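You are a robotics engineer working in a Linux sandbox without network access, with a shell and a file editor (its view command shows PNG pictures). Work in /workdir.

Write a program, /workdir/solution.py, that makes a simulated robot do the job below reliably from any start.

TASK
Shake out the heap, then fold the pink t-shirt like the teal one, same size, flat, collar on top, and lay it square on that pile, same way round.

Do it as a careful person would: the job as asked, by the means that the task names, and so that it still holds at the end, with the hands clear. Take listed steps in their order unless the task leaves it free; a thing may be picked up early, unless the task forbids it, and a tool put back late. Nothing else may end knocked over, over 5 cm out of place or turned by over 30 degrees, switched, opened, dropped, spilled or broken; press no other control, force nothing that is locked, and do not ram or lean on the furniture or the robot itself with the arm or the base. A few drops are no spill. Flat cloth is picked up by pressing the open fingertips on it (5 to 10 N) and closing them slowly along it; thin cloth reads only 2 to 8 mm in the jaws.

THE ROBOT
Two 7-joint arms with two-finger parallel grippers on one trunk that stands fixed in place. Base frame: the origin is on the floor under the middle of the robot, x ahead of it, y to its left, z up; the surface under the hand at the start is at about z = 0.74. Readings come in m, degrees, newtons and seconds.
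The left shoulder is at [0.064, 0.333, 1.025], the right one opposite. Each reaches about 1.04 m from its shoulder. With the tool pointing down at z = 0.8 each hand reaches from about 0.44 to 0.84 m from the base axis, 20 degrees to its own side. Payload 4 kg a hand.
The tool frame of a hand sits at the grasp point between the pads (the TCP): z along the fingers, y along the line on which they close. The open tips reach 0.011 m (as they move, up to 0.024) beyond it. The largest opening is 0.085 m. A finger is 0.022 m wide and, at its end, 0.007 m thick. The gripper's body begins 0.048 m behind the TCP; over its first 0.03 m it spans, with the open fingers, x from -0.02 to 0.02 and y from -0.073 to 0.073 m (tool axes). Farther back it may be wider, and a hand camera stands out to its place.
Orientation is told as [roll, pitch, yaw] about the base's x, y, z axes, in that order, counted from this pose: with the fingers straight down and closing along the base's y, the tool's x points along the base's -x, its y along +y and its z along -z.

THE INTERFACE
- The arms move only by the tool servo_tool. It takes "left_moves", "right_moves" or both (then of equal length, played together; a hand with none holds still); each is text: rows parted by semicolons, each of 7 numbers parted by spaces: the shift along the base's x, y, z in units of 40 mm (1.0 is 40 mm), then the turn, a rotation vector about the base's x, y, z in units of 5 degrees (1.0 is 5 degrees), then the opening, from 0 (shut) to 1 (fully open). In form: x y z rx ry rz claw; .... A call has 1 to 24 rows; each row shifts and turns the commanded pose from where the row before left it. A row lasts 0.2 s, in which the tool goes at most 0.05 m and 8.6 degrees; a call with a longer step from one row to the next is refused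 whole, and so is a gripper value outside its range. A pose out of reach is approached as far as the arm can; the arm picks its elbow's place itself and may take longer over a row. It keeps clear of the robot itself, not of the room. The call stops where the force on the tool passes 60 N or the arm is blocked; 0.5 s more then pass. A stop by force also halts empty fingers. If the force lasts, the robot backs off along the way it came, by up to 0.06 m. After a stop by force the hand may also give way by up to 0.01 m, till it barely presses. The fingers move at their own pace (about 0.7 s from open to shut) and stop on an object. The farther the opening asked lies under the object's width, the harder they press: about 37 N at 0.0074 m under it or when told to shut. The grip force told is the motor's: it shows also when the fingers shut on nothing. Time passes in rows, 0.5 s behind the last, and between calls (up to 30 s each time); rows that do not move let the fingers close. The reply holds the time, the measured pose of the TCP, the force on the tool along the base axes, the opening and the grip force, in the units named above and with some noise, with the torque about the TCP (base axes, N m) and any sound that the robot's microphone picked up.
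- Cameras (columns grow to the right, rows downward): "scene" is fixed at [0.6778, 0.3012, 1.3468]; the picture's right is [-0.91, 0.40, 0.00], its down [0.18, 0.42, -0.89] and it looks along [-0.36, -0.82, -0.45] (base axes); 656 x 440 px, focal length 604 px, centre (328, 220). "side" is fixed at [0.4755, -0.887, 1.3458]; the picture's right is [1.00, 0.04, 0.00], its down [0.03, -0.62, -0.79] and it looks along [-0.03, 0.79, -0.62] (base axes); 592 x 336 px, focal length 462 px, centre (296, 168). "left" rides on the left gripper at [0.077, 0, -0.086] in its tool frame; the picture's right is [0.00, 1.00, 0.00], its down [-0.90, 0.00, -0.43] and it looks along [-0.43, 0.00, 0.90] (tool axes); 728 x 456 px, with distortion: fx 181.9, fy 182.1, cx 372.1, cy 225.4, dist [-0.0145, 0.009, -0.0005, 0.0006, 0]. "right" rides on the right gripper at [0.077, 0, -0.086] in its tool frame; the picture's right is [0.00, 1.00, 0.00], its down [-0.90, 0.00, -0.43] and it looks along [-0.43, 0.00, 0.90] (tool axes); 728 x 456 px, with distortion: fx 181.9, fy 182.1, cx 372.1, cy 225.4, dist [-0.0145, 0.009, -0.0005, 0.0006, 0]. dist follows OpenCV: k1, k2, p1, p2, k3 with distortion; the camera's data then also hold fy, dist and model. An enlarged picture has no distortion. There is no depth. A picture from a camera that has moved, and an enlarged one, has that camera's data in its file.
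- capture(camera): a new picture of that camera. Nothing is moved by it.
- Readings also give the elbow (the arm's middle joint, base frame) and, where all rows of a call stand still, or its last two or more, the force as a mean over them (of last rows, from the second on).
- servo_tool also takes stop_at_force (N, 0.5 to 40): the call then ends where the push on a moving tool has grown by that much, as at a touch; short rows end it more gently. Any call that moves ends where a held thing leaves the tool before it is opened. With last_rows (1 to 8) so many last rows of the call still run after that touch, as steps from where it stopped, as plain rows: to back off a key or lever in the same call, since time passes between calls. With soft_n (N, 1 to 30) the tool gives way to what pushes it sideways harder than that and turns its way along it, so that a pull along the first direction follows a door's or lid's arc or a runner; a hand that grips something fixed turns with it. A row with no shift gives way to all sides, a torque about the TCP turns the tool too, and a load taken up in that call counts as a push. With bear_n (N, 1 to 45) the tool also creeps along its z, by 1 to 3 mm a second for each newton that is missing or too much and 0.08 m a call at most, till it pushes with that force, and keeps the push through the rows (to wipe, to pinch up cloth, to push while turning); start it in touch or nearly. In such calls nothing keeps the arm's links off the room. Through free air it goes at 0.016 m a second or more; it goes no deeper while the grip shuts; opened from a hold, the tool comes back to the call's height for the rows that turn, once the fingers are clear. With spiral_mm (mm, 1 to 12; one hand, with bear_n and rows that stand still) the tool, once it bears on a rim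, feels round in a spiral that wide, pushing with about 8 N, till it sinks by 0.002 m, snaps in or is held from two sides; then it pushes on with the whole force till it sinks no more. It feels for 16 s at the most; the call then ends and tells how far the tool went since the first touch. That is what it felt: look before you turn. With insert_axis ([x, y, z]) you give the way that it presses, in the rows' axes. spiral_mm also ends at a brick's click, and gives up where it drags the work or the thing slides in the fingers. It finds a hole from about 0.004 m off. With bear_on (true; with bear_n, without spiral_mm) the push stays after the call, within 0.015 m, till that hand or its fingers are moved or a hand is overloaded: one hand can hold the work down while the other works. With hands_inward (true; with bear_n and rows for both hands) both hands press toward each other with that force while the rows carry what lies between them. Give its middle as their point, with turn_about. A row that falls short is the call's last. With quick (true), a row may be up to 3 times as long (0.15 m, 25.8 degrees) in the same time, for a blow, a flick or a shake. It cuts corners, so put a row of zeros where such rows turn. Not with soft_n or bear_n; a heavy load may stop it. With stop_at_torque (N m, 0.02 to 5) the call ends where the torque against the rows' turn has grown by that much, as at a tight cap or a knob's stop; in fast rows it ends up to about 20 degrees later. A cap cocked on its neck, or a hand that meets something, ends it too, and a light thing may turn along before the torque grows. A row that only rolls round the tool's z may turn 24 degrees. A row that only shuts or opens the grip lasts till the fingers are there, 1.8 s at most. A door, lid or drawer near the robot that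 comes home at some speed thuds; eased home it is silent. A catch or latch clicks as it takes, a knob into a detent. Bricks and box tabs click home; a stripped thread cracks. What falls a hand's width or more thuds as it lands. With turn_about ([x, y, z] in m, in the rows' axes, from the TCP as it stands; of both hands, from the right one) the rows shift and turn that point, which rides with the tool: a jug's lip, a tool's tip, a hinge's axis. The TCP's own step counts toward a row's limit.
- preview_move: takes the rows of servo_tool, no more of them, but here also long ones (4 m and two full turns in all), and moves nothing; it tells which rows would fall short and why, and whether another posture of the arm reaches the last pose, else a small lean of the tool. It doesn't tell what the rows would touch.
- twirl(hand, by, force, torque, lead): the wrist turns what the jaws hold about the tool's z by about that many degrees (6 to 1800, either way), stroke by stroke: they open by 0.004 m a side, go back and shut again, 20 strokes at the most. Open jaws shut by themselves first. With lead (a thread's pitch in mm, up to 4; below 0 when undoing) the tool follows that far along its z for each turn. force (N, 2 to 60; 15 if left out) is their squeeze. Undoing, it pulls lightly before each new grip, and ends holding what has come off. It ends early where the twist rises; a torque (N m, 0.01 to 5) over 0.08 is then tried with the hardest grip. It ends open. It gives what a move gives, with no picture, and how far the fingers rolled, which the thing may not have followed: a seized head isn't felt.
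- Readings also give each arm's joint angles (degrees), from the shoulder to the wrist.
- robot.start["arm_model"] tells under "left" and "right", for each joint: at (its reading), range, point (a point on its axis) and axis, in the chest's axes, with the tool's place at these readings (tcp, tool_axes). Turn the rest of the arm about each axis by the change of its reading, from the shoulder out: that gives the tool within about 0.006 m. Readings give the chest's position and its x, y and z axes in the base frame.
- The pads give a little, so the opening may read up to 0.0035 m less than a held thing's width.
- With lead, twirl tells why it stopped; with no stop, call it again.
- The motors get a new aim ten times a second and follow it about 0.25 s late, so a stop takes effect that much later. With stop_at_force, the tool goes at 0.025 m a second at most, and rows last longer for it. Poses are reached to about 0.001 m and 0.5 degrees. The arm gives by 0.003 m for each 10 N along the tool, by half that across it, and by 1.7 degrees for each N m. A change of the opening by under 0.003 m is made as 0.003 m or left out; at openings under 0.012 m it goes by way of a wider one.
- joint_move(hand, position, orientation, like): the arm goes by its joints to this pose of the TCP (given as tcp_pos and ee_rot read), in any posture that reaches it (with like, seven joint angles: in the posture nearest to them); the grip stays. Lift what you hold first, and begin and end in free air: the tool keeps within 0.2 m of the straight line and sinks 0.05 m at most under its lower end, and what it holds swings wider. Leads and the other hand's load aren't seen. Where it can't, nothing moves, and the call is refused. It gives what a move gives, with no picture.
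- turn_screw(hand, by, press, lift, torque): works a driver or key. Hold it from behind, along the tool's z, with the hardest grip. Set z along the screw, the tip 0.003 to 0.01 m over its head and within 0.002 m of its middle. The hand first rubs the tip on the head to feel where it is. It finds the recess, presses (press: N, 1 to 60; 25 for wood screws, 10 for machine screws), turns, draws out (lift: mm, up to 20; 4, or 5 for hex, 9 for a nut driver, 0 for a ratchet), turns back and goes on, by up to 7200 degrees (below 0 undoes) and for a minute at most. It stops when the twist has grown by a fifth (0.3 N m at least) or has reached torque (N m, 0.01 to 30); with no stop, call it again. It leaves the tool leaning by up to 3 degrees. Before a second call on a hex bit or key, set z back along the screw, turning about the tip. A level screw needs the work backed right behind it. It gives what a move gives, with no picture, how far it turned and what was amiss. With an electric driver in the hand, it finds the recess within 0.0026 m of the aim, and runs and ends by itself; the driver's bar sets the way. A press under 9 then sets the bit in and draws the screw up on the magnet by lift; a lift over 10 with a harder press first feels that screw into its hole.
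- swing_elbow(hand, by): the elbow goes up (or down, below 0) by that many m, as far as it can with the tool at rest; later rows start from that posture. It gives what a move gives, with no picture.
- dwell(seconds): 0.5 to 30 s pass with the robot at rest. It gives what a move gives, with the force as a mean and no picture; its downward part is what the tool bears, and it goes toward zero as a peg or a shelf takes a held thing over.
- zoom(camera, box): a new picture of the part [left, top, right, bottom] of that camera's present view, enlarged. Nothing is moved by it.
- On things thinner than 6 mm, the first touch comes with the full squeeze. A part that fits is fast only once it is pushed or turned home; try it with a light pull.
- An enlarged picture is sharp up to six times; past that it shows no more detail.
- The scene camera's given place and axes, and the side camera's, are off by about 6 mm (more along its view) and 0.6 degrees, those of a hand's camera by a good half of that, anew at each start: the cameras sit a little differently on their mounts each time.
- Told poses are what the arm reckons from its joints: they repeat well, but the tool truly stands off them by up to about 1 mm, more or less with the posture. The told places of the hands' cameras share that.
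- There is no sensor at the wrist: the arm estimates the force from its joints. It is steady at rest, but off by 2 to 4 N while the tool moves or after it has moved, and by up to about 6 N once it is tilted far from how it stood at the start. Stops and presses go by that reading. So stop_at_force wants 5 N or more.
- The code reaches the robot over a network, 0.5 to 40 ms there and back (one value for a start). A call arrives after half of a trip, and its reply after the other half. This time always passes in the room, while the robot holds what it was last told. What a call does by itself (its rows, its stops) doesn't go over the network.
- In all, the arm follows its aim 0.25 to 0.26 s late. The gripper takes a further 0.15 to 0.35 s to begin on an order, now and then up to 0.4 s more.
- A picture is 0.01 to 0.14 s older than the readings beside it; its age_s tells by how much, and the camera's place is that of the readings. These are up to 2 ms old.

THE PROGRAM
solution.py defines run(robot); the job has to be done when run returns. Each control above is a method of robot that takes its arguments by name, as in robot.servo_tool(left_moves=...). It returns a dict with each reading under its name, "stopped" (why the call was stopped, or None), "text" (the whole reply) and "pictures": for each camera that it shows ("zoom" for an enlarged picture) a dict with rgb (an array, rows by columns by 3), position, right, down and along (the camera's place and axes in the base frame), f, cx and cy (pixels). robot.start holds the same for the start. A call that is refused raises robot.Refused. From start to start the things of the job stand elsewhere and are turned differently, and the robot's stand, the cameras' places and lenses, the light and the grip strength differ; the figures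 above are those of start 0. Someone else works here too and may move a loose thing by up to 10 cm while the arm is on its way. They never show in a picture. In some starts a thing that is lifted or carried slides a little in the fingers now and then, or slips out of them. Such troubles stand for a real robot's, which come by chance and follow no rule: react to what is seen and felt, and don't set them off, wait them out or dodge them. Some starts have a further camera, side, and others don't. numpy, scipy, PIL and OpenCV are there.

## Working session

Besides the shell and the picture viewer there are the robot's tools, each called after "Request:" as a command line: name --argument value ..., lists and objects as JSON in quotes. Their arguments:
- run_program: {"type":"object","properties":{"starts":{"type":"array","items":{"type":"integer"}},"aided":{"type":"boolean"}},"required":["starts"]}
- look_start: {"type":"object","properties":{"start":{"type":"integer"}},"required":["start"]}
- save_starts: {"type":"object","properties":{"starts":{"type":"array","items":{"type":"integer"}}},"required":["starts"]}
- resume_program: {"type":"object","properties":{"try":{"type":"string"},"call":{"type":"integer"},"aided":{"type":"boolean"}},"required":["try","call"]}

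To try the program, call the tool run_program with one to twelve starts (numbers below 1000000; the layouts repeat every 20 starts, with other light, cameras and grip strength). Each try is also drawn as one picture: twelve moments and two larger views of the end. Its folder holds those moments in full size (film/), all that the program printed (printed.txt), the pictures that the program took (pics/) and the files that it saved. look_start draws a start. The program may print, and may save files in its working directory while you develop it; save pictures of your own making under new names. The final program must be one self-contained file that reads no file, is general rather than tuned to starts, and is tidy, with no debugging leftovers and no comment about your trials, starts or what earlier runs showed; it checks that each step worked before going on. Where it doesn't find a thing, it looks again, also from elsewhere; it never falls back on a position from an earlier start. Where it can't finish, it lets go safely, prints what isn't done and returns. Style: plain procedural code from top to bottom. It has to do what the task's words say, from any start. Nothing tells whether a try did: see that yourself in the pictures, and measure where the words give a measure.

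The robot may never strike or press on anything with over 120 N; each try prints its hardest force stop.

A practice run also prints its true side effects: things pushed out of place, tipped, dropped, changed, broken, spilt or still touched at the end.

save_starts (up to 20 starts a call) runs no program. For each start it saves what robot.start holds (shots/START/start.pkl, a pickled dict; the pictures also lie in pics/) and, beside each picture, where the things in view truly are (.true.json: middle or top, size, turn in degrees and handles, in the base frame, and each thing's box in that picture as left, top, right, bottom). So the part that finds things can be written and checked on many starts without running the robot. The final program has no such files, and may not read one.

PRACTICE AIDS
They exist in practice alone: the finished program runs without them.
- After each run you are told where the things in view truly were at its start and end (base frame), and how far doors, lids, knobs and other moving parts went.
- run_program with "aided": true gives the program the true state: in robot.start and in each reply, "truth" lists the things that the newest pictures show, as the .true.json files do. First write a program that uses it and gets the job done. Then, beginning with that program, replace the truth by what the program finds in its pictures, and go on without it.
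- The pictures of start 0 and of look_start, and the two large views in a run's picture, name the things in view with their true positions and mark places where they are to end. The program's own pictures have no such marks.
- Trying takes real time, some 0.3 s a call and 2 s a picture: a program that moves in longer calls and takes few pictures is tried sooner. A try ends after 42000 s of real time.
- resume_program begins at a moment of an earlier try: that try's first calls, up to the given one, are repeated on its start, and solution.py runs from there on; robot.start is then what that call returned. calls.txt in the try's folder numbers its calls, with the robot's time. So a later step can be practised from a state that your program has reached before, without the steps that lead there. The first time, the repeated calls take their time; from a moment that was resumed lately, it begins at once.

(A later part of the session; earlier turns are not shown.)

```bash
cd /workdir; sed -n 850,1280p dev/main.py
```

```text
    end = start - 1j * length
    move({"right": [aloft("right", start, length + 0.01, 30)]}, 0.12, tag="bundle")
    move({"right": [aloft("right", end, 0.06, 10)]}, 0.12, tag="bundle")
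    let_go({"right": -1j}, 0.9)
    now["avoid"] = [end]


def stretch(span, longest):
    """Part the hands till the cloth between them is just taut; a weak grip gets less pull."""
    enough = 2.8 if min(now[h + "_gripper_force"] for h in HANDS) > 10 else 1.3
    while True:
        along = (here("left") - here("right")) / span
        pull = (np.array(now["right_ft_force"]) - now["left_ft_force"]) @ along / 2
        log("  span", span, "pull", pull)  #D
        if pull > enough or span + 0.01 > longest:
            return span - np.clip((pull - 3) * 0.008, 0, 0.04)
        more = min(0.03, longest - span)
        move({"right": [way(here("right") - more * along)]}, tag="stretch")
        span += more


def abreast(x, y, span, height, heading, tilt):
    """Waypoints for both hands, the left one at x, y and the right one span to the right of it."""
    return [way([x, y, now["table"] + height], heading, tilt, 0), way([x, y - span, now["table"] + height], heading, tilt / 2, 0)]


def together(*pairs):
    return dict(zip(HANDS, zip(*pairs)))


def spread_by_ends(length):
    """Take the lowest corner with the left hand, stretch the shirt and lay it away from the robot."""
    y = free_y() - 0.02
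    foot = 0.46 + 1j * (y - 0.09)
    move({"right": [aloft("right", foot, length, 60), aloft("right", foot + 0.07 - 0.2j, length - 0.22, 30)],
          "left": [way([0.5, -0.03, now["table"] + 0.36], -55, 55), way(xyz(foot - 0.04 + 0.12j, now["table"] + 0.25), -62, 28, 0, 0.8)]}, 0.09, tag="drag")
    mask = glance("left", now["table"] + 0.004, is_pink)
    if not mask.any():
        raise Trouble("the low end is not in view")
    spots = GRID[mask]
    lead = (spots / unit(-0.3 + 1j)).real
    spot, inward = tip_hold(mask, spots[lead > lead.max() - 0.006].mean())
    log("  tip", spot, inward)  #D
    if abs(spot - foot) > 0.2 or not reaches("left", spot):
        raise Trouble("the low end did not come down on the table")
    pinch({"left": (spot, heading_along("left", spot, inward), inward)}, 0.5, over=0.02)
    span = length - 0.1
    move(together([way([0.42, y, now["table"] + 0.3], -62, 25), way([0.48, y - span + 0.12, now["table"] + 0.56], -50, 30)],
                  abreast(0.36, y, span, 0.6, -68, 55)), 0.11, tag="spread")
    check_hold(HANDS)
    span = stretch(span, min(length + 0.03, 0.8))
    left = min(0.665, farthest_x("left", y, 0.01, REACH) - 0.03) + 1j * y
    rights = left - 1j * span * np.exp(-1j * np.radians(np.arange(40)))
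    right = next((spot for spot in rights if reaches("right", spot + 0.025)), rights[-1])
    move(together(abreast(0.25, y, span, 0.52, -72, 50), abreast(0.25, y, span, 0.47, -72, 50),
                  [aloft("left", left, 0.025, 30), aloft("right", right, 0.025, 30)]), 0.08, tag="lay")
    check_hold(HANDS)
    let_go({h: 1 for h in HANDS})
    now["crease"] = left, unit(1j * (left - right))


def lay_by_side(pair, folding):
    """Lift the shirt by two points of one side, swing it out and lay it down, turned over, toward the robot."""
    (a, point_a), (b, point_b) = pair
    line = unit(b - a)
    headings = [degrees(line) if folding else heading_along(h, spot, line) for h, spot in zip(HANDS, (a, b))]
    a, b = pinch({"left": (a, headings[0], line), "right": (b, headings[1], -line)}, 0.45 if folding else 0.55).values()
    span = abs(b - a) - (0 if folding else 0.025)
    rim = (both_sides([HEM, SHOULDER, COLLAR]) - point_a) / unit(point_b - point_a)
    y = free_y() + max(rim.real.min(), -0.1)
    move(together([way(xyz(s, now["table"] + 0.12)) for s in (a, a + span * line)], abreast(0.40, y, span, 0.62, -75, 55)), 0.11, tag="lift")
    check_hold(HANDS)
    far = min(0.785 if folding else 0.72, farthest_x("left", y, 0.48, 0.99), farthest_x("right", y - span, 0.48, 0.99))
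    if folding:
        x = far - 0.39
        down = [abreast(x + 0.06, y, span, 0.05, -85, 5), abreast(x + 0.03, y, span, 0.026, -85, 5)]
    else:
        span = stretch(span, max(abs(b - a), abs(point_b - point_a)) + 0.02)
        x, down = 0.255, []
    move(together(abreast(0.31, y, span, 0.62, -70, 58)), 0.13, tag="back")
    move(together(abreast(0.55, y, span, 0.56, -60, 60), abreast(far, y, span, 0.48, -55, 60),
                  abreast(far - 0.15, y, span, 0.30, -65, 35), *down, abreast(x, y, span, 0.02, -85, 5)), 0.13, tag="swing")
    check_hold(HANDS)
    let_go({h: -1 for h in HANDS})
    now["crease"] = x + 1j * y, 1 + 0j


def hold_on_pile():
    """A place near the collar's end where the shirt covers the pile, if it does."""
    to_lookouts()
    follow_pile(0.006)
    inside = np.minimum(depth_in(glance("left", now["top"] + 0.006, is_pink)), on_pile(GRID) - 0.015)
    spots = GRID[inside > 0.022]
    if len(spots):
        local = (spots - now["pile"]["middle"]) / now["pile"]["axis"]
        return spots[(local.real - abs(local.imag)).argmax()]
    return None


def open_further():
    """One step toward a flat shirt. Returns the holds for the first fold once it is flat."""
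    crease = now["crease"]
    spot = None if crease else hold_on_pile()
    if spot is not None:
        late(10300)  #D
        length = hang_up(spot, -now["pile"]["axis"], now["top"] + 0.004)
    else:
        seen = look_at_shirt(flat=bool(crease))
        fit = fit_shirt(seen, crease) if crease else {"score": 0}
        log("  fit", fit)  #D
        doubt = 9
        if fit["score"] > 0.95:
            pair = fold_holds(seen, fit)
            if pair:
                keep("fold_side", seen, fit, [p[0] for p in pair])  #D
                return pair
            pair = side_holds(seen, fit)
            if pair and now["turns"] < 4:
                keep("side", seen, fit, [p[0] for p in pair]); late(9000)  #D
                now["turns"] += 1
                return lay_by_side(pair, False)
            doubt, spot, _ = min(hem_holds(seen, fit, 1) + hem_holds(seen, fit, -1), key=lambda hold: hold[0])
            inward = -at(seen["out"], spot)
        if doubt > 2.2:
            spot, inward = best_tip(seen, crease)
        keep("tip" if doubt > 2.2 else "hem", seen, fit if crease else None, [spot]); late(8000)  #D
        length = hang_up(spot, inward)
    now["turns"] = 0
    log("  length", length)  #D
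    return lay_bundle(length) if length < 0.58 else spread_by_ends(length)


def put_down():
    """Lower whatever is held to the table beside the pile, let go, and draw the hands back."""
    full = [h for h in HANDS if now["aim"][h][6] == 0 and holds(h)]
    spots = {"left": 0.44 + 1j * (free_y() - 0.08), "right": 0.52 + 1j * (free_y() - 0.45)}
    steps = [{h: [way(grip=0.8)]} for h in HANDS if h not in full]
    steps += [{h: [way(here(h) + [0, 0.2 * k, max(now["table"] + 0.3 - here(h)[2], 0)])]}
              for h, k in (("right", -1), ("left", 1)) if h not in full]
    if full:
        steps += [{h: [way(here(h) + [0, 0, 0.1 * (here(h)[2] < now["table"] + 0.25)]), aloft(h, spots[h], 0.3, 30)] for h in full},
                  {h: [aloft(h, spots[h], 0.08, 15)] for h in full},
                  {h: [way(grip=0.9)] for h in full}]
        steps += [{h: [aloft(h, spots[h], 0.3)]} for h in full[::-1]]
    for ways in steps:
        try:
            move(ways, 0.1, tag="put down")
        except Trouble as trouble:
            print("While letting go:", trouble)


# ---------------------------------------------------------------- folding

def near_edge(seen, guess):
    """The straight edge that lies near the guessed crease: its two ends and the way inward from it."""
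    spots = (GRID[seen["mask"]] - guess[0]) / guess[1]
    spots = spots[abs(spots.real) < 0.07]
    if len(spots) < 1000 or np.ptp(spots.imag) < 0.2:
        raise Trouble("the folded edge is not where it was laid")
    low, high = np.percentile(spots.imag, [1, 99])
    columns = np.arange(low + 0.03, high - 0.03, 0.01)
    front = np.array([spots.real[abs(spots.imag - y) < 0.004].min(initial=0.07) for y in columns])
    off = abs(front - np.polyval(np.polyfit(columns, front, 1), columns))
    slant, shift = np.polyfit(columns[off <= np.percentile(off, 70)], front[off <= np.percentile(off, 70)], 1)
    inward = unit(1 - 1j * slant)
    local = (spots - shift) / inward
    strip = local.imag[abs(local.real - INSET) < 0.003]
    return [guess[0] + guess[1] * (shift + inward * 1j * v) for v in (strip.max(), strip.min())], guess[1] * inward


def collar_beside(seen, end, along, inward):
    """The point of the folded edge that is level with the collar's tips, and how far the collar's middle lies from it."""
    due = now["pile"]["width"] / 2 - 0.012
    share, origin, axis = find_collar(seen, end + due * inward - top_edge(due - INSET).real * along, along)
    tips = (origin + axis * COLLAR.real - end) / along
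    log("  collar", share, tips, degrees(axis / along), "true", beside(complex(*truth().get("neck", [0, 0])[:2]), (end, inward)))  #D
    if share < 0.4 or abs(abs(tips.imag) - due) > 0.033:
        raise Trouble("the collar does not lie in the middle")
    return end + tips.real * along, abs(tips.imag)


def follow_collar(lower):
    """Note where the lower layer has slid to: place = shift + turn * place before."""
    seen = outline(glance("left", now["table"] + 0.005, is_pink))
    share, more, twist = match(seen, lower["shift"] + lower["turn"] * lower["rim"], lower["turn"] * lower["out"], 0.07)
    if share < 0.5:
        raise Trouble("the collar is lost from view")
    lower.update(shift=more + twist * lower["shift"], turn=twist * lower["turn"])
    log("  slid", share, lower["shift"] + (lower["turn"] - 1) * lower["left"], degrees(lower["turn"])); keep("hover", dict(seen, view=now["glance"]), None, list((lower["shift"] + lower["turn"] * lower["rim"])[::4]) + [lower["shift"] + lower["turn"] * lower["left"]])  #D


def fold_in_half(collar, hem, inward):
    """Carry the hem over toward the collar, following the lower layer as it slides.

    Returns how far short of the collar's tips the hem was put down, and where the folded edge then lies.
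    """
    along = unit(collar - hem)
    points, out = rim_of(outline(glance("left", now["table"] + 0.005, is_pink)))
    ahead, inside = beside(points, (collar, along)), beside(points, (collar, inward))
    marks = (ahead > -0.055 - 0.3 * inside) & (points.real < 0.79)
    lower = {"rim": points[marks], "out": out[marks], "shift": 0, "turn": 1}
    lower["left"] = collar  #D
    start = pinch({"right": (hem + 0.015 * along + 0.016 * inward, degrees(inward), along)}, 0.38)["right"]
    snap("right", "end held")  #D
    short = np.clip(2 * (now["pile"]["length"] - 0.019) + BEND + beside(start, (collar, along)), 0.05, 0.08)
    end = collar - short * along + 0.016 * inward
    heading = now["aim"]["right"][3]

    def on_arc(share, aside, height):
        spot = start + (end - start) * share + aside * inward
        return way(xyz(lower["shift"] + lower["turn"] * spot, now["table"] + height), heading + degrees(lower["turn"]), 0)

    for stage in (((0.05, 0.01, 0.10), (0.25, 0.04, 0.19), (0.5, 0.07, 0.23), (0.7, 0.06, 0.20), (0.86, 0.035, 0.15)),
                  ((0.96, 0.01, 0.08), (1, 0, 0.035)), ((1, 0, 0.017),)):
        follow_collar(lower)
        move({"right": [on_arc(*point) for point in stage]}, 0.07, tag="carry")
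        snap("scene", "carry")  #D
    log("  NOTE short", short)  #D
    check_hold(["right"])
    spot = complex(*here("right")[:2])
    move({"right": [way(grip=0.3), way(here("right") + xyz(0.06 * along, -0.002), rows=3), way(here("right") + xyz(0.065 * along, 0.15))]}, 0.08, tag="sweep")
    return short, (spot - 0.016 * inward, lower["turn"] * inward)


def hold_edge(centre, direction, span, height, leans, tilts):
    """Waypoints for both hands on a level edge, the left one ahead in that direction."""
    return [way(xyz(centre + k * span / 2 * direction, height), degrees(direction), tilt, lean)
            for k, tilt, lean in zip((1, -1), tilts, leans)]


def high_pose():
    """Leans and tilts of the hands high over the pile, where the left one must stay under the shelf."""
    return (-45, 20), (np.interp(now["pile"]["middle"].real, [0.46, 0.58], [20, 58]), 16)


def lift_package(short, edge):
    """Lift the half-folded shirt by its folded edge.

    Returns the hands' span, how far their middle lies toward the collar, and the collar's gap from that edge.
    """
    seen = look_at_shirt()
    (left, right), inward = near_edge(seen, edge)
    along = unit(left - right)
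    keep("lift", seen, None, [edge[0], left, right]); snap("scene", "half done")  #D
    collar, gap = collar_beside(seen, left, along, inward)
    length = abs(collar - right)
    log("  package: length", length, "short", short, "spot", beside(edge[0], (collar, along)), "hem off", beside(edge[0], (right, inward)))  #D
    if not -0.04 < length - now["pile"]["length"] < 0.022:
        raise Trouble("the half fold is in the wrong place")
    spots = list(pinch({"left": (collar - (short - 0.006) * along + 0.017 * inward, degrees(along) - 12, inward),
                        "right": (right + 0.033 * along + 0.017 * inward, degrees(along), along)},
                       0.6, now["table"] + 0.002, lean=-6).values())
    span, centre = abs(spots[0] - spots[1]), np.mean(spots)
    ahead = beside(centre, ((collar + right) / 2, along))
    pile, table = now["pile"], now["table"]
    high = table + SLEEVE.imag + pile["width"] / 2 + 0.07
    move(together(hold_edge(centre + 0.05 * inward, along, span, table + 0.15, (0, 0), (-10, 0)),
                  hold_edge(centre + 0.08 * inward, along, span, high, (-30, -30), (-35, 0)),
                  hold_edge(centre + 0.02 * inward, along, span, high - 0.03, (-30, -30), (-35, 0)),
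                  hold_edge(centre + 0.09 * inward, along, span, high, (-30, -30), (-35, 0))), 0.1, tag="lift")
    snaps("lifted")  #D
    move(together(hold_edge((centre + pile["middle"]) / 2 + 0.04, unit(along + pile["axis"]), span, high, (-50, -10), (20, 22))), 0.08, tag="turn")
    check_hold(HANDS)
    follow_pile(0.025)
    return span, ahead, gap


def lay_on_pile(span, ahead, gap):
    """Lay the hanging shirt on the pile in a zigzag: first its loose side, then the front over that.

    The shirt hangs aslant from the hands, so each of them has its own way across the pile.
    """
    pile, top = now["pile"], now["top"]
    axis, width = pile["axis"], pile["width"]
    across, middle = -1j * axis, pile["middle"] + axis * (ahead - 0.002)
    fold = np.array([0.008, -0.035]) - width / 2
    held = np.array([np.clip((gap - width / 2) / 2, -0.008, 0.008) - 0.032, -0.044]) + width / 2
    loose = SLEEVE.imag - width / 2
    log("  lay", span, ahead, gap)  #D

    def hold(out, forward, height, leans, tilts):
        direction = unit(span * axis + (out[0] - out[1]) * across)
        return hold_edge(middle + forward * axis + across * out.mean(), direction, span, top + height, leans, tilts)

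    move(together(hold(fold + loose, 0.006, width + loose + 0.005, *high_pose()),
                  hold(fold + loose, 0.006, width + loose, *high_pose())), 0.06, tag="over pile")
    snaps("over pile")  #D
    move(together(hold(fold, 0.006, width + 0.005, (-20, 22), (10, 0)), hold(fold, 0.006, width, (-20, 22), (10, 0))), tag="flap")
    snaps("flap")  #D
    move(together(hold(held, 0, 0.028, (3, 14), (0, 0))), tag="panel")
    snaps("panel")  #D
    check_hold(HANDS)
    now["laid"] = True
    let_go({h: across for h in HANDS}, 0.45)
    smooth_side()


def stroke(starts, direction):
    """Press the shut fingertips lightly on the laid shirt and draw them a little way along it.

    A start is a place, a heading and a tilt.
    """
    def passing(ahead, height, grip=0):
        return {h: way(xyz(spot + ahead * direction, now["top"] + height), heading, tilt, 0, grip) for h, (spot, heading, tilt) in starts.items()}

    move({h: [passing(-0.005, 0.2)[h], passing(-0.005, 0.06)[h]] for h in starts}, 0.1, tag="smooth over")
    move({h: [passing(0, 0.014)[h]] for h in starts}, stop_at_force=12, tag="smooth down")
    if now["stopped"]: log("  NOTE smoothing stopped")  #D
    low = max(here(h)[2] for h in starts) - now["top"]
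    move({h: [passing(*point)[h] for point in ((0.02, low), (0.03, low + 0.026), (0.03, 0.2))] for h in starts}, 0.06, tag="smooth up")


def smooth_side():
    """Stroke the top layer toward the side that was held."""
    middle, axis = now["pile"]["middle"], now["pile"]["axis"]
    stroke({"left": (middle + axis * (0.07 - 0.085j), degrees(axis), -12),
            "right": (middle + axis * (-0.12 - 0.085j), degrees(axis), 12)}, -1j * axis)


def smooth_corner():
    """Stroke the top layer toward the corner where the last two folds cross."""
    spot = now["pile"]["middle"] + now["pile"]["axis"] * (-0.115 + 0.075j)
    stroke({"left": (spot, degrees(outward("left", spot)), 0)}, now["pile"]["axis"] * unit(-1 + 0.25j))


def inspect():
    """Look at the shirt on the pile, and return its faults."""
    to_lookouts()
    follow_pile(0.01)
    view = plan_view("left", now["top"] + 0.006, is_pink)
    seen = read(view, patch(view, is_pink))
    keep("result", seen); snaps("result")  #D
    return judge(seen)


def extents(spots):
    """At the collar's end, at the other end, at the side that was held and at the loose side."""
    return np.array([spots.real.max(), -spots.real.min(), -spots.imag.min(), spots.imag.max()])


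def judge(seen):
    pile = now["pile"]
    middle, axis = pile["middle"], pile["axis"]
    rim = rim_of(seen)[0]
    beyond = extents((rim - middle) / axis) - extents(pile["rim"])
    _, shift, turn = match(seen, middle + axis * pile["rim"], axis * pile["out"], 0.04)
    middle, axis = shift + turn * middle, turn * axis
    model = np.c_[pile["rim"].real, pile["rim"].imag].astype(np.float32)
    out = np.array([-cv2.pointPolygonTest(model, (p.real, p.imag), True) for p in ((rim - middle) / axis).tolist()])
    share, origin, collar_axis = find_collar(seen, middle + axis * (pile["length"] / 2 - COLLAR.real), axis)
    aside = ((origin + collar_axis * NAPE - middle) / axis).imag
    front = neckline(seen, origin, collar_axis)
    chest = (seen["depth"] > 0.02) & (((GRID - origin) / collar_axis).real < NAPE.real - 0.11)
    creased = (seen["dark"][chest] > 0.025).mean() if chest.any() else 1
    faults = {"it is not square on the pile": abs(beyond).max() > 0.019,
              "it is too wide or narrow": abs(beyond[2:].sum()) > 0.022,
              "it is too long or short": abs(beyond[:2].sum()) > 0.022,
              "a part sticks out or is missing": out.max() > 0.02 or out.min() < -0.035,
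              "the collar is not on top in the middle": share < 0.4 or front < 0.7 or abs(aside) > 0.024,
              "it is creased": creased > 0.012}
    log("  result", beyond, "out", out.max(), out.min(), "turn", degrees(turn), "collar", share, aside, front, "creased", creased, [f for f in faults if faults[f]], truth("teal"))  #D
    return [fault for fault, found in faults.items() if found]


def fold_and_lay():
    """From the first fold on."""
    seen = look_at_shirt()
    (left, right), inward = near_edge(seen, now["crease"])
    keep("half", seen, None, [left, right])  #D
    collar, _ = collar_beside(seen, left, unit(left - right), inward)
    log("  first fold: length", abs(collar - right))  #D
    if abs(abs(collar - right) - COLLAR.real) > 0.04:
        raise Trouble("the first fold is not straight")
    lay_on_pile(*lift_package(*fold_in_half(collar, right, inward)))


# ---------------------------------------------------------------- the job

def prepare():
    """Find the pile, and feel how high its top and the table are."""
    to_lookouts()
    find_pile()
    clear = -depth_in(glance("right", now["table"], is_pink))
    spot = max(0.42 - 1j * np.arange(0.6, 0.95, 0.05), key=lambda s: min(at(clear, s), 0.25))
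    now["table"] = feel_height("right", spot, now["table"])
    now["top"] = feel_height("left", now["pile"]["middle"] - 0.05, now["table"] + 0.04)
    to_lookouts()
    find_pile()
    now["ready"] = True


def run(robot):
    began = time.time()
    now.clear()
    now.update(robot.start, robot=robot, table=0.74, top=0.78, ready=False, turns=0, crease=None, laid=False, avoid=[])
    now.update(t0=time.time(), last=time.time(), sim=now["time"], kept=0, id=int(os.path.basename(os.getcwd()).split("start")[-1].split("_")[0]))  #D
    chest = np.array(now["chest position"]), np.array(now["chest axes"])
    now["shoulder"] = {h: chest[0] + np.array(now["arm_model"][h]["point"][1]) @ chest[1] for h in HANDS}
    now["aim"] = {h: np.array([0, 0, 0, 0, 0, 0, 1.0]) for h in HANDS}
    for hand in HANDS:
        resume(hand)
    for _ in range(70):
        faults = ["the shirt is not folded"]
        try:
            if not now["ready"]:
                prepare()
            if now["laid"]:
                faults = inspect()
                print("On the pile:", "; ".join(faults) or "folded neatly")
                late(11500); smooth_corner(); inspect(); late(11500); smooth_side(); inspect(); late(0)  #D
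                if not faults or time.time() - began > LAST_START:
                    break
                now["laid"] = False
            if time.time() - began > LAST_STEP:
                break
            pair = open_further()
            if pair:
                late(9500)  #D
                lay_by_side(pair, True)
                fold_and_lay()
        except Trouble as trouble:
            print("Looking again, because", trouble)
            log("TROUBLE", trouble)  #D
            if "pile" in now:
                put_down()
        except Exception:  #D
            print(traceback.format_exc()[-400:]); log(traceback.format_exc())  #D
            break  #D
    print("Not done: " + "; ".join(faults) if faults else "Done.")
```

```bash
cd /workdir; cat dev/true.py; echo ------; cat dev/res.py; echo ------; cat dev/t1.py; echo -----; cat dev/mock.py; ls runs/024_start60 | head -60
```

```text
import sys,glob,re; sys.path.insert(0,'/workdir/dev')
import draw,numpy as np
for r in sys.argv[1:]:
    log=open(r+'/log.txt').read()
    t=re.findall(r"teal t-shirt', 'centre': \[(\S+), (\S+), .*?'yaw': (\S+),",log)
    if not t: continue
    for f in sorted(glob.glob(r+'/v*result.png')):
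        v,fit,spots,tr,cr=draw.kept(f)
        mid=complex(float(t[-1][0]),float(t[-1][1])); ax=np.exp(1j*np.radians(float(t[-1][2])+90))
        L=lambda p:(lambda z:f"({z.real:+.3f} {z.imag:+.3f} {p[2]-.779:.3f})")((complex(*p[:2])-mid)/ax)
        if tr: print(f[5:-11],'h %.3f'%(tr['top_z']-.779),'mean %.3f'%(tr['centre'][2]-.779),'neck',L(tr['neck']),'corners',*map(L,tr['corners']),'hem',*map(L,tr['own_corners'][:2]))
------
import sys,glob,re; sys.path.insert(0,'/workdir/dev')
import draw,util,cv2,numpy as np,pickle
import main as M
# results in the pile's frame with the true pile rectangle
ims=[]; W=int(sys.argv[2]); S=W/0.44
for r in sys.argv[3:]:
    log=open(r+'/log.txt').read()
    m=re.findall(r"  pile \((.*?)\) (\S+) (\S+) (\S+)",log)[-1]; mid=complex(m[0]); ax=np.exp(1j*np.radians(float(m[1])))
    t=re.findall(r"teal t-shirt', 'centre': \[(\S+), (\S+), .*?'yaw': (\S+),",log)
    for f in sorted(glob.glob(r+'/v*result.png')):
        v,fit,spots,tr,cr=draw.kept(f)
        if t: mid=complex(float(t[-1][0]),float(t[-1][1])); ax=np.exp(1j*np.radians(float(t[-1][2])+90))
        H=int(0.50*S); u,w=np.meshgrid(np.arange(W),np.arange(H)); z=mid+ax*((H/2-w)/S+1j*(W/2-u)/S)
        im=cv2.remap(v.astype(np.uint8),((z.imag-M.Y0)/M.RES).astype(np.float32),((z.real-M.X0)/M.RES).astype(np.float32),cv2.INTER_CUBIC)
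        im=np.clip(im*(190/np.percentile(im,90)),0,255).astype(np.uint8)
        for g,c in((0,(255,255,0)),(0.025,(255,0,0))):
            cv2.rectangle(im,(int(W/2-(.143+g)*S),int(H/2-(.186+g)*S)),(int(W/2+(.143+g)*S),int(H/2+(.186+g)*S)),c,1)
        cv2.putText(im,r.split('/')[-1]+' '+f.split('/v')[-1][:2],(3,H-6),0,0.5,(0,0,255),1); ims.append(im)
util.save('/workdir/view/a.png',util.tile(ims,int(sys.argv[1])))
------
import sys,glob,pickle,time; sys.path.insert(0,'/workdir/dev')
import numpy as np, cv2, util, draw
import main as M
M.log=lambda *a: print(*[np.round(v,3) if isinstance(v,(float,complex)) else v for v in a])
def pile_of(run,which=1):
    f=sorted(glob.glob(run+'/v*_pile.png'))[which]
    v=draw.kept(f)[0]
    M.plan_view=lambda *a,**k: v
    M.keep=lambda *a,**k: None
    M.find_pile()
if __name__=='__main__':
  draw.setup()
  for run in sorted(glob.glob('runs/009_start*')):
    print('=====',run)
    pile_of(run)
    for l in open(run+'/log.txt'):
        if l.startswith('  pile'): print('   old',l.strip()[:260]); break
-----
"""Offline stand-in: arm kinematics, a crude one-layer cloth and a splat renderer."""
import sys,os,pickle,numpy as np,cv2,importlib.util,time
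from scipy.spatial.transform import Rotation as Rot
from scipy.spatial import cKDTree
from scipy.ndimage import map_coordinates, distance_transform_edt
sys.path.insert(0,'/workdir/dev')
import kin,json,glob
import main as M
S=0.022
class Cloth:
    def __init__(s,pile):
        s.pile=pile
        v,u=np.meshgrid(np.arange(0,0.70,S),np.arange(-17,18)*S,indexing='ij'); z=v+1j*u
        s.inside=M.at(M.WHOLE,z+M.SHEET)>-0.012; s.idx=np.cumsum(s.inside).reshape(z.shape)-1
        s.near=distance_transform_edt(~s.inside,return_indices=True)[1]; s.z=z
        s.uv=z[s.inside]; n=len(s.uv); s.sets=[]
        for (a,b),k in (((1,0),1),((0,1),1),((1,1),.15),((1,-1),.15),((2,0),.02),((0,2),.02)):
            I,J=np.nonzero(s.inside); ok=(I+a<z.shape[0])&(J+b<z.shape[1])&(J+b>=0); I,J=I[ok],J[ok]; ok=s.inside[I+a,J+b]; I,J=I[ok],J[ok]
            for par in (0,1):
                m=((I//a if a else J//b)%2)==par
                s.sets.append((s.idx[I[m],J[m]],s.idx[I[m]+a,J[m]+b],S*np.hypot(a,b),k))
        s.x=np.zeros((n,3)); s.v=np.zeros((n,3)); s.stamp=np.zeros(n); s.t=0; s.held={}
        v,u=np.meshgrid(np.arange(0,0.68,0.0014),np.arange(-.37,.37,0.0014),indexing='ij'); d=v+1j*u; dep=M.at(M.WHOLE,d+M.SHEET); s.d=d[dep>0]; dep=dep[dep>0]
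        sh=1+0.035*np.cos(2*np.pi*s.d.imag/0.0127); sh*=1-0.15*np.exp(-((s.d.real-0.015)/0.0015)**2); sh*=1-0.3*(dep<0.002)
        s.shade=[sh*(1-0.2*np.exp(-((0.657-k+8*s.d.imag**2*(k>.05)-s.d.real)/0.002)**2)*(abs(s.d.imag)<0.09)) for k in (0.075,0.022)]
    def floor(s,x):
        l=(x[:,0]+1j*x[:,1]-s.pile[0])/s.pile[1]
        return 0.742+0.039*np.clip(np.minimum(.186-abs(l.real),.143-abs(l.imag))/0.01+0.5,0,1)
    def step(s,dt,pins):
        s.t+=dt; s.v[:,2]-=9.8*dt; s.v*=1-2.5*dt; p=s.x+s.v*dt; w=np.ones(len(p))
        for i,q in pins: p[i]=q; w[i]=0
        fl=s.floor(s.x); lam=np.zeros(len(p)); ft=np.zeros((len(p),2))
        for it in range(3):
            for a,b,L,k in s.sets:
                d=p[b]-p[a]; l=np.sqrt((d*d).sum(1))+1e-9; c=(l-L)/l*k*np.where(l<L,0.3,1)/(w[a]+w[b]+1e-9); d*=c[:,None]
                p[a]+=d*w[a,None]; p[b]-=d*w[b,None]
            pen=np.maximum(fl-p[:,2],0)*w; p[:,2]+=np.minimum(pen,0.003); lam+=np.minimum(pen,9.8*dt*dt*3)
            want=ft+(s.x-p)[:,:2]; l=np.linalg.norm(want,axis=1)+1e-12; new=want*np.minimum(1,0.7*lam/l)[:,None]; p[:,:2]+=(new-ft)*w[:,None]; ft=new
        s.v=(p-s.x)/dt; s.x=p; s.stamp=np.where(p[:,2]>fl+0.012,s.t,s.stamp)
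    def dense(s):
        G=s.x[s.idx[tuple(s.near)]]; ij=[s.d.real/S,s.d.imag/S+17]
        du=np.gradient(G,axis=0),np.gradient(G,axis=1); N=np.cross(*du); N/=np.linalg.norm(N,axis=2,keepdims=True)+1e-9
        f=lambda A:map_coordinates(A,ij,order=1,mode='nearest')
        return np.stack([f(G[...,k]) for k in range(3)],1),np.stack([f(N[...,k]) for k in range(3)],1),f(s.stamp[s.idx[tuple(s.near)]])
def segdist(a,b,c,d):
    t=np.linspace(0,1,12)[:,None]; return np.linalg.norm((a+t*(b-a))[:,None]-(c+t*(d-c)),axis=2).min()
class Mock:
    class Refused(Exception): pass
    def __init__(s,k,mode):
        s.start=pickle.load(open(f'/workdir/shots/{k}/start.pkl','rb')); s.st=dict(s.start)
        for f in glob.glob(f'/workdir/shots/{k}/pics/*.true.json'):
            t=json.load(open(f)); t=t['things'] if isinstance(t,dict) else t
            for x in t:
                if 'teal' in x['name']: pile=(complex(*x['centre'][:2]),np.exp(1j*np.radians(x['yaw']+90)))
        print('pile',pile); s.c=c=Cloth(pile); rng=np.random.default_rng(k)
        if mode=='heap': z=0.56-0.43j+(c.uv-.34)*np.exp(6j*rng.random())*.3; c.x=np.c_[z.real,z.imag,0.78+0.03*np.sin(c.uv.real*30)*np.cos(c.uv.imag*25)]
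        else:
            ax=1j if 'L' in mode else -1j; z=0.44-0.60j+(c.uv-.34)*ax; over=z.real<0.25; z=np.where(over,0.5-z.real+1j*z.imag,z); c.x=np.c_[z.real,z.imag,np.full(len(z),.742)]; c.stamp=-1.*over
        for _ in range(150): c.step(0.005,[])
        s.p={h:np.array(s.start[h+'_tcp_pos']) for h in('left','right')}; s.R={h:Rot.identity() for h in s.p}; s.q={h:np.array(s.start[h+'_joint angles']) for h in s.p}; s.g={h:1 for h in s.p}; s.t=0; s.n=0; s.film=[]; s.F=0; s.awake=0
    def rep(s,stopped=None):
        r={'stopped':stopped,'text':'','time':s.t,'truth':[],'pictures':{}}; F={h:np.zeros(3) for h in s.p}
        if len(s.c.held)==2:
            a,b=[s.c.uv[s.c.held[h][0]] for h in s.p]; d=s.p['left']-s.p['right']; d=s.tip('left')-s.tip('right'); e=max(0,np.linalg.norm(d)-abs(a.mean()-b.mean()))*120; F['right']=d/np.linalg.norm(d)*e; F['left']=-F['right']
        for h in s.p:
            r.update({h+'_tcp_pos':s.p[h].round(4),h+'_ee_rot':s.R[h].as_euler('xyz',degrees=True).round(2).tolist(),h+'_ft_force':F[h].round(1),h+'_grip_width':.005 if h in s.c.held else s.g[h]*.085,h+'_gripper_force':20,h+'_joint angles':s.q[h].tolist()})
        return r
    def tip(s,h): return s.p[h]+s.R[h].apply([0,0,-0.02])
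    def solve(s,h):
        R=s.R[h].as_matrix()@kin.R0; q=s.q[h].astype(float).copy(); rg=np.array(s.st['arm_model'][h]['range'])
        for _ in range(60):
            t,r,P,A=kin.fk(h,q,s.st); e=np.r_[s.p[h]-t,0.3*Rot.from_matrix(R@r.T).as_rotvec()]
            if np.linalg.norm(e)<3e-4: break
            J=np.r_[np.cross(A,t-P).T,0.3*A.T]; dq=np.degrees(J.T@np.linalg.solve(J@J.T+1e-3*np.eye(6),e)); q=np.clip(q+dq*min(1,5/abs(dq).max()),rg[:,0]+2,rg[:,1]-2)
        dq=abs(q-s.q[h]).max(); s.q[h]=q
        if np.linalg.norm(e)>2e-3 or (np.minimum(q-rg[:,0],rg[:,1]-q)<2.5).any(): s.warn(f'IK {h} {np.linalg.norm(e):.3f} {s.p[h].round(2)} {q.round()}')
        if q[1]<3: s.warn(f'UPR {h} {s.p[h].round(2)} {q.round()}')
        return dq
    def warn(s,m):
        if m[:7] not in s.warned: print(f'  t={s.t:.0f}',m); M_log('   WARN',m)
        s.warned.add(m[:7])
    def links(s,h):
        t,r,P,A=kin.fk(h,s.q[h],s.st); cam=t+r@[.077,0,-.086]
        return [(P[1],P[3],.055),(P[3],P[5],.05),(P[5],t-r[:,2]*.09,.045),(t-r[:,2]*.07-r[:,1]*.04,t-r[:,2]*.07+r[:,1]*.04,.025),(cam,cam,.02),(t-r[:,2]*.05,t,.02)]
    def joint_move(s,hand,position,orientation,like=None):
        s.warned=set(); s.p[hand]=np.array(position); s.R[hand]=Rot.from_euler('xyz',orientation,degrees=True)
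        if like: s.q[hand]=np.array(like)
        s.solve(hand); s.t+=2; return s.rep()
    def sim(s,T,old):
        c=s.c
        if not c.held and s.awake<=0: return
        s.awake=0.6 if c.held else s.awake-T; n=int(T/0.004)
        for k in range(n):
            f=(k+1)/n; c.step(0.004,[(i,(1-f)*(old[h][0]+old[h][1].apply(o))+f*(s.p[h]+s.R[h].apply(o))) for h,(i,o) in c.held.items()])
    def servo_tool(s,left_moves=None,right_moves=None,quick=False,stop_at_force=None,**kw):
        s.warned=set(); Ms={h:np.array([[float(v) for v in r.split()] for r in m.split(';')]) for h,m in(('left',left_moves),('right',right_moves)) if m}; c=s.c
        for i in range(len(next(iter(Ms.values())))):
            dq=0; old={h:(s.p[h],s.R[h]) for h in s.p}
            for h,m in Ms.items():
                assert len(m)<=24 and np.linalg.norm(m[i,:3])*.04<=(.15 if quick else .05) and np.linalg.norm(m[i,3:6])*5<=(25.8 if quick else 8.6) and 0<=m[i,6]<=1
                if m[i,6]==0 and s.g[h]>0:
                    tp=s.tip(h); l=s.R[h].inv().apply(c.x-tp); k=np.nonzero((abs(l[:,0])<0.016)&(abs(l[:,1])<s.g[h]*.0425)&(abs(l[:,2])<0.05))[0]
                    if len(k): c.held[h]=(k,l[k]*[1,.3,.3]+[0,0,-.02]-l[k].mean(0)*[0,0,.3])
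                elif m[i,6]>0: c.held.pop(h,None)
                s.p[h]=s.p[h]+m[i,:3]*.04; s.R[h]=Rot.from_rotvec(m[i,3:6]*5,degrees=True)*s.R[h]; s.g[h]=m[i,6]; dq=max(dq,s.solve(h))
                if stop_at_force and stop_at_force<20 and s.p[h][2]-0.024<c.floor(s.p[h][None])[0]-0.001: return s.rep('force')
            L={h:s.links(h) for h in s.p}; gap,ia,ib=min((segdist(a[0],a[1],b[0],b[1])-a[2]-b[2],ia,ib) for ia,a in enumerate(L['left']) for ib,b in enumerate(L['right']))
            if gap<0.035: s.warn(f'GAP {gap:.3f} {ia}{ib} {s.p["left"].round(2)} {s.p["right"].round(2)}')
            for h in Ms:
                for a,b,r in L[h]:
                    for q in (a,b,(a+b)/2):
                        if q[0]+r>0.655 and q[2]+r>1.41: s.warn(f'SHELF {h} {q.round(2)}')
                        if q[0]>0.19 and r!=.02 and q[2]-r<c.floor(q[None])[0]: s.warn(f'LOW {h} {q.round(3)}')
            T=max(.2,dq/60); s.t+=T; s.sim(T,old)
            if c.held and i%4==3: s.shot()
        s.t+=.5; s.sim(.5,{h:(s.p[h],s.R[h]) for h in s.p})
        if s.awake>0: s.shot()
        return s.rep()
    def shot(s):
        if s.n<int(os.environ.get('FROM',0)): return
        e=np.array([1.15,0.15,1.45]); a=np.array([.5,-.35,.9])-e; a/=np.linalg.norm(a); r=np.cross(a,[0,0,1]); r/=np.linalg.norm(r)
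        im=s.render(dict(position=e,along=a,right=r,down=np.cross(a,r),f=200,cx=130,cy=100),(200,260),True); cv2.putText(im,f'{s.t:.0f}',(2,12),0,.4,(0,0,0)); s.film.append(im)
    def render(s,c,shape,arms=False):
        k=min(1,330/c['f']); c=dict(c); c.update({n:c[n]*k for n in('f','fy','cx','cy') if n in c}); H,W=int(shape[0]*k),int(shape[1]*k)
        im=np.full((H,W,3),170,np.uint8); m,ax=s.c.pile; rim=M.dots(list(m+ax*np.array([.145+.143j,.165+.09j,.18+.077j,.162,.18-.077j,.165-.09j,.145-.143j,-.18-.143j,-.18+.143j,.145+.143j])))[0]
        uv=M.project(c,np.c_[rim.real,rim.imag,np.full(len(rim),.763)]); uv=uv[(uv!=-9).all(1)]
        if len(uv)>2: cv2.fillPoly(im,[np.round(np.clip(uv,-3e3,3e3)*16).astype(np.int32)],(50,110,115),shift=4)
        P,N,st=s.c.dense(); uv=np.round(M.project(c,P)).astype(int); front=((c['position']-P)*N).sum(1)>0
        col=(np.where(front,*s.c.shade)*(0.6+0.4*abs(N[:,2])))[:,None]*np.where((front|(not arms))[:,None],[190,100,105],[120,100,190])
        o=np.argsort(np.round(P[:,2]/0.01)*1e3+st); o=o[((uv[o]>=0)&(uv[o]<[W,H])).all(1)]; im[uv[o,1],uv[o,0]]=col[o]
        if arms:
            for h in s.p:
                for a,b,r in s.links(h): cv2.line(im,*[tuple(int(v) for v in M.project(c,q)) for q in(a,b)],(30,30,30),1)
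        return cv2.resize(im,shape[::-1]) if k<1 else im
    def dwell(s,seconds): s.t+=seconds+.5; s.sim(.5,{h:(s.p[h],s.R[h]) for h in s.p}); return s.rep()
    def cam(s,camera):
        c=dict(s.start['pictures'][camera])
        if camera in s.p:
            R=s.R[camera].as_matrix()@kin.R0
            c.update(position=s.p[camera]+R@[.077,0,-.086],right=R@[0,1,0],down=R@[-.9027,0,-.4303],along=R@[-.4303,0,.9027])
        return c
    def out(s,c,name):
        c['rgb']=s.render(c,c['rgb'].shape[:2]); s.n+=1; cv2.imwrite(f'pics/{s.n:03d}_{name}.png',c['rgb'][...,::-1]); r=s.rep(); r['pictures']={name:c}; return r
    def capture(s,camera): return s.out(s.cam(camera),camera)
    def zoom(s,camera,box):
        c=s.cam(camera); k=min(728/(box[2]-box[0]),456/(box[3]-box[1])); c.pop('fy',None); c['dist']=None
        c.update(f=c['f']*k,cx=(c['cx']-box[0])*k,cy=(c['cy']-box[1])*k,rgb=np.zeros((int((box[3]-box[1])*k),int((box[2]-box[0])*k),3))); return s.out(c,'zoom')
M_log=M.log
if __name__=='__main__':
    k=int(sys.argv[1]); mode=sys.argv[2]; d=f'/tmp/mock/{mode}_start{k}'; os.system(f'rm -rf {d}; mkdir -p {d}/pics'); os.chdir(d)
    r=Mock(k,mode)
    if mode!='heap':
        first=[1]; of=M.open_further
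        def further():
            if first: M.now["crease"]=(0.25-0.3j,1+0j); first.pop()
            return of()
        M.open_further=further
    LIM=float(os.environ.get('LIM',400))
    def late(x):
        if r.t>LIM: raise TimeoutError('late')
    M.late=late
    if os.environ.get('FORCE'):
        cb=M.collar_beside
        def collar_beside(seen,end,along,inward):
            try: return cb(seen,end,along,inward)
            except M.Trouble: return end+0.025*along,0.137
        M.collar_beside=collar_beside
    if os.environ.get('SLIP'):
        ch=M.check_hold; n=[0]
        def check(hands):
            n[0]+=1
            if str(n[0]) in os.environ['SLIP'].split(','): r.c.held.pop(hands[0],None); M.now.update(r.rep()); M.log('SLIP')
            ch(hands)
        M.check_hold=check
    calls=[]
    for name in ('servo_tool','joint_move'):
        def wrap(f,name):
            def g(**kw):
                out=f(**kw); calls.append((name,kw,{h:(r.p[h].copy(),r.R[h]) for h in r.p})); return out
            return g
        setattr(r,name,wrap(getattr(r,name),name))
    t=time.time(); M.run(r); pickle.dump(calls,open('calls.pkl','wb')); print('T',r.t,'real',time.time()-t)
    import util; f=r.film[-int(os.environ.get('LAST',48)):]; util.save(f'{d}/film.png',util.tile(f,8))
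calls.txt
film
film.png
log.txt
pics
printed.txt
solution.py
v01_pile.pkl
v01_pile.png
v02_pile.pkl
v02_pile.png
v03_tip.pkl
v03_tip.png
v04_tip.pkl
v04_tip.png
v05_tip.pkl
v05_tip.png
v06_hem.pkl
v06_hem.png
v07_side.pkl
v07_side.png
v08_fold_side.pkl
v08_fold_side.png
v09_half.pkl
v09_half.png
v10_fold_side.pkl
v10_fold_side.png
v11_half.pkl
v11_half.png
v12_hover.pkl
v12_hover.png
v13_hover.pkl
v13_hover.png
v14_hover.pkl
v14_hover.png
v15_lift.pkl
v15_lift.png
v16_result.pkl
v16_result.png
v17_result.pkl
v17_result.png
v18_result.pkl
v18_result.png
```

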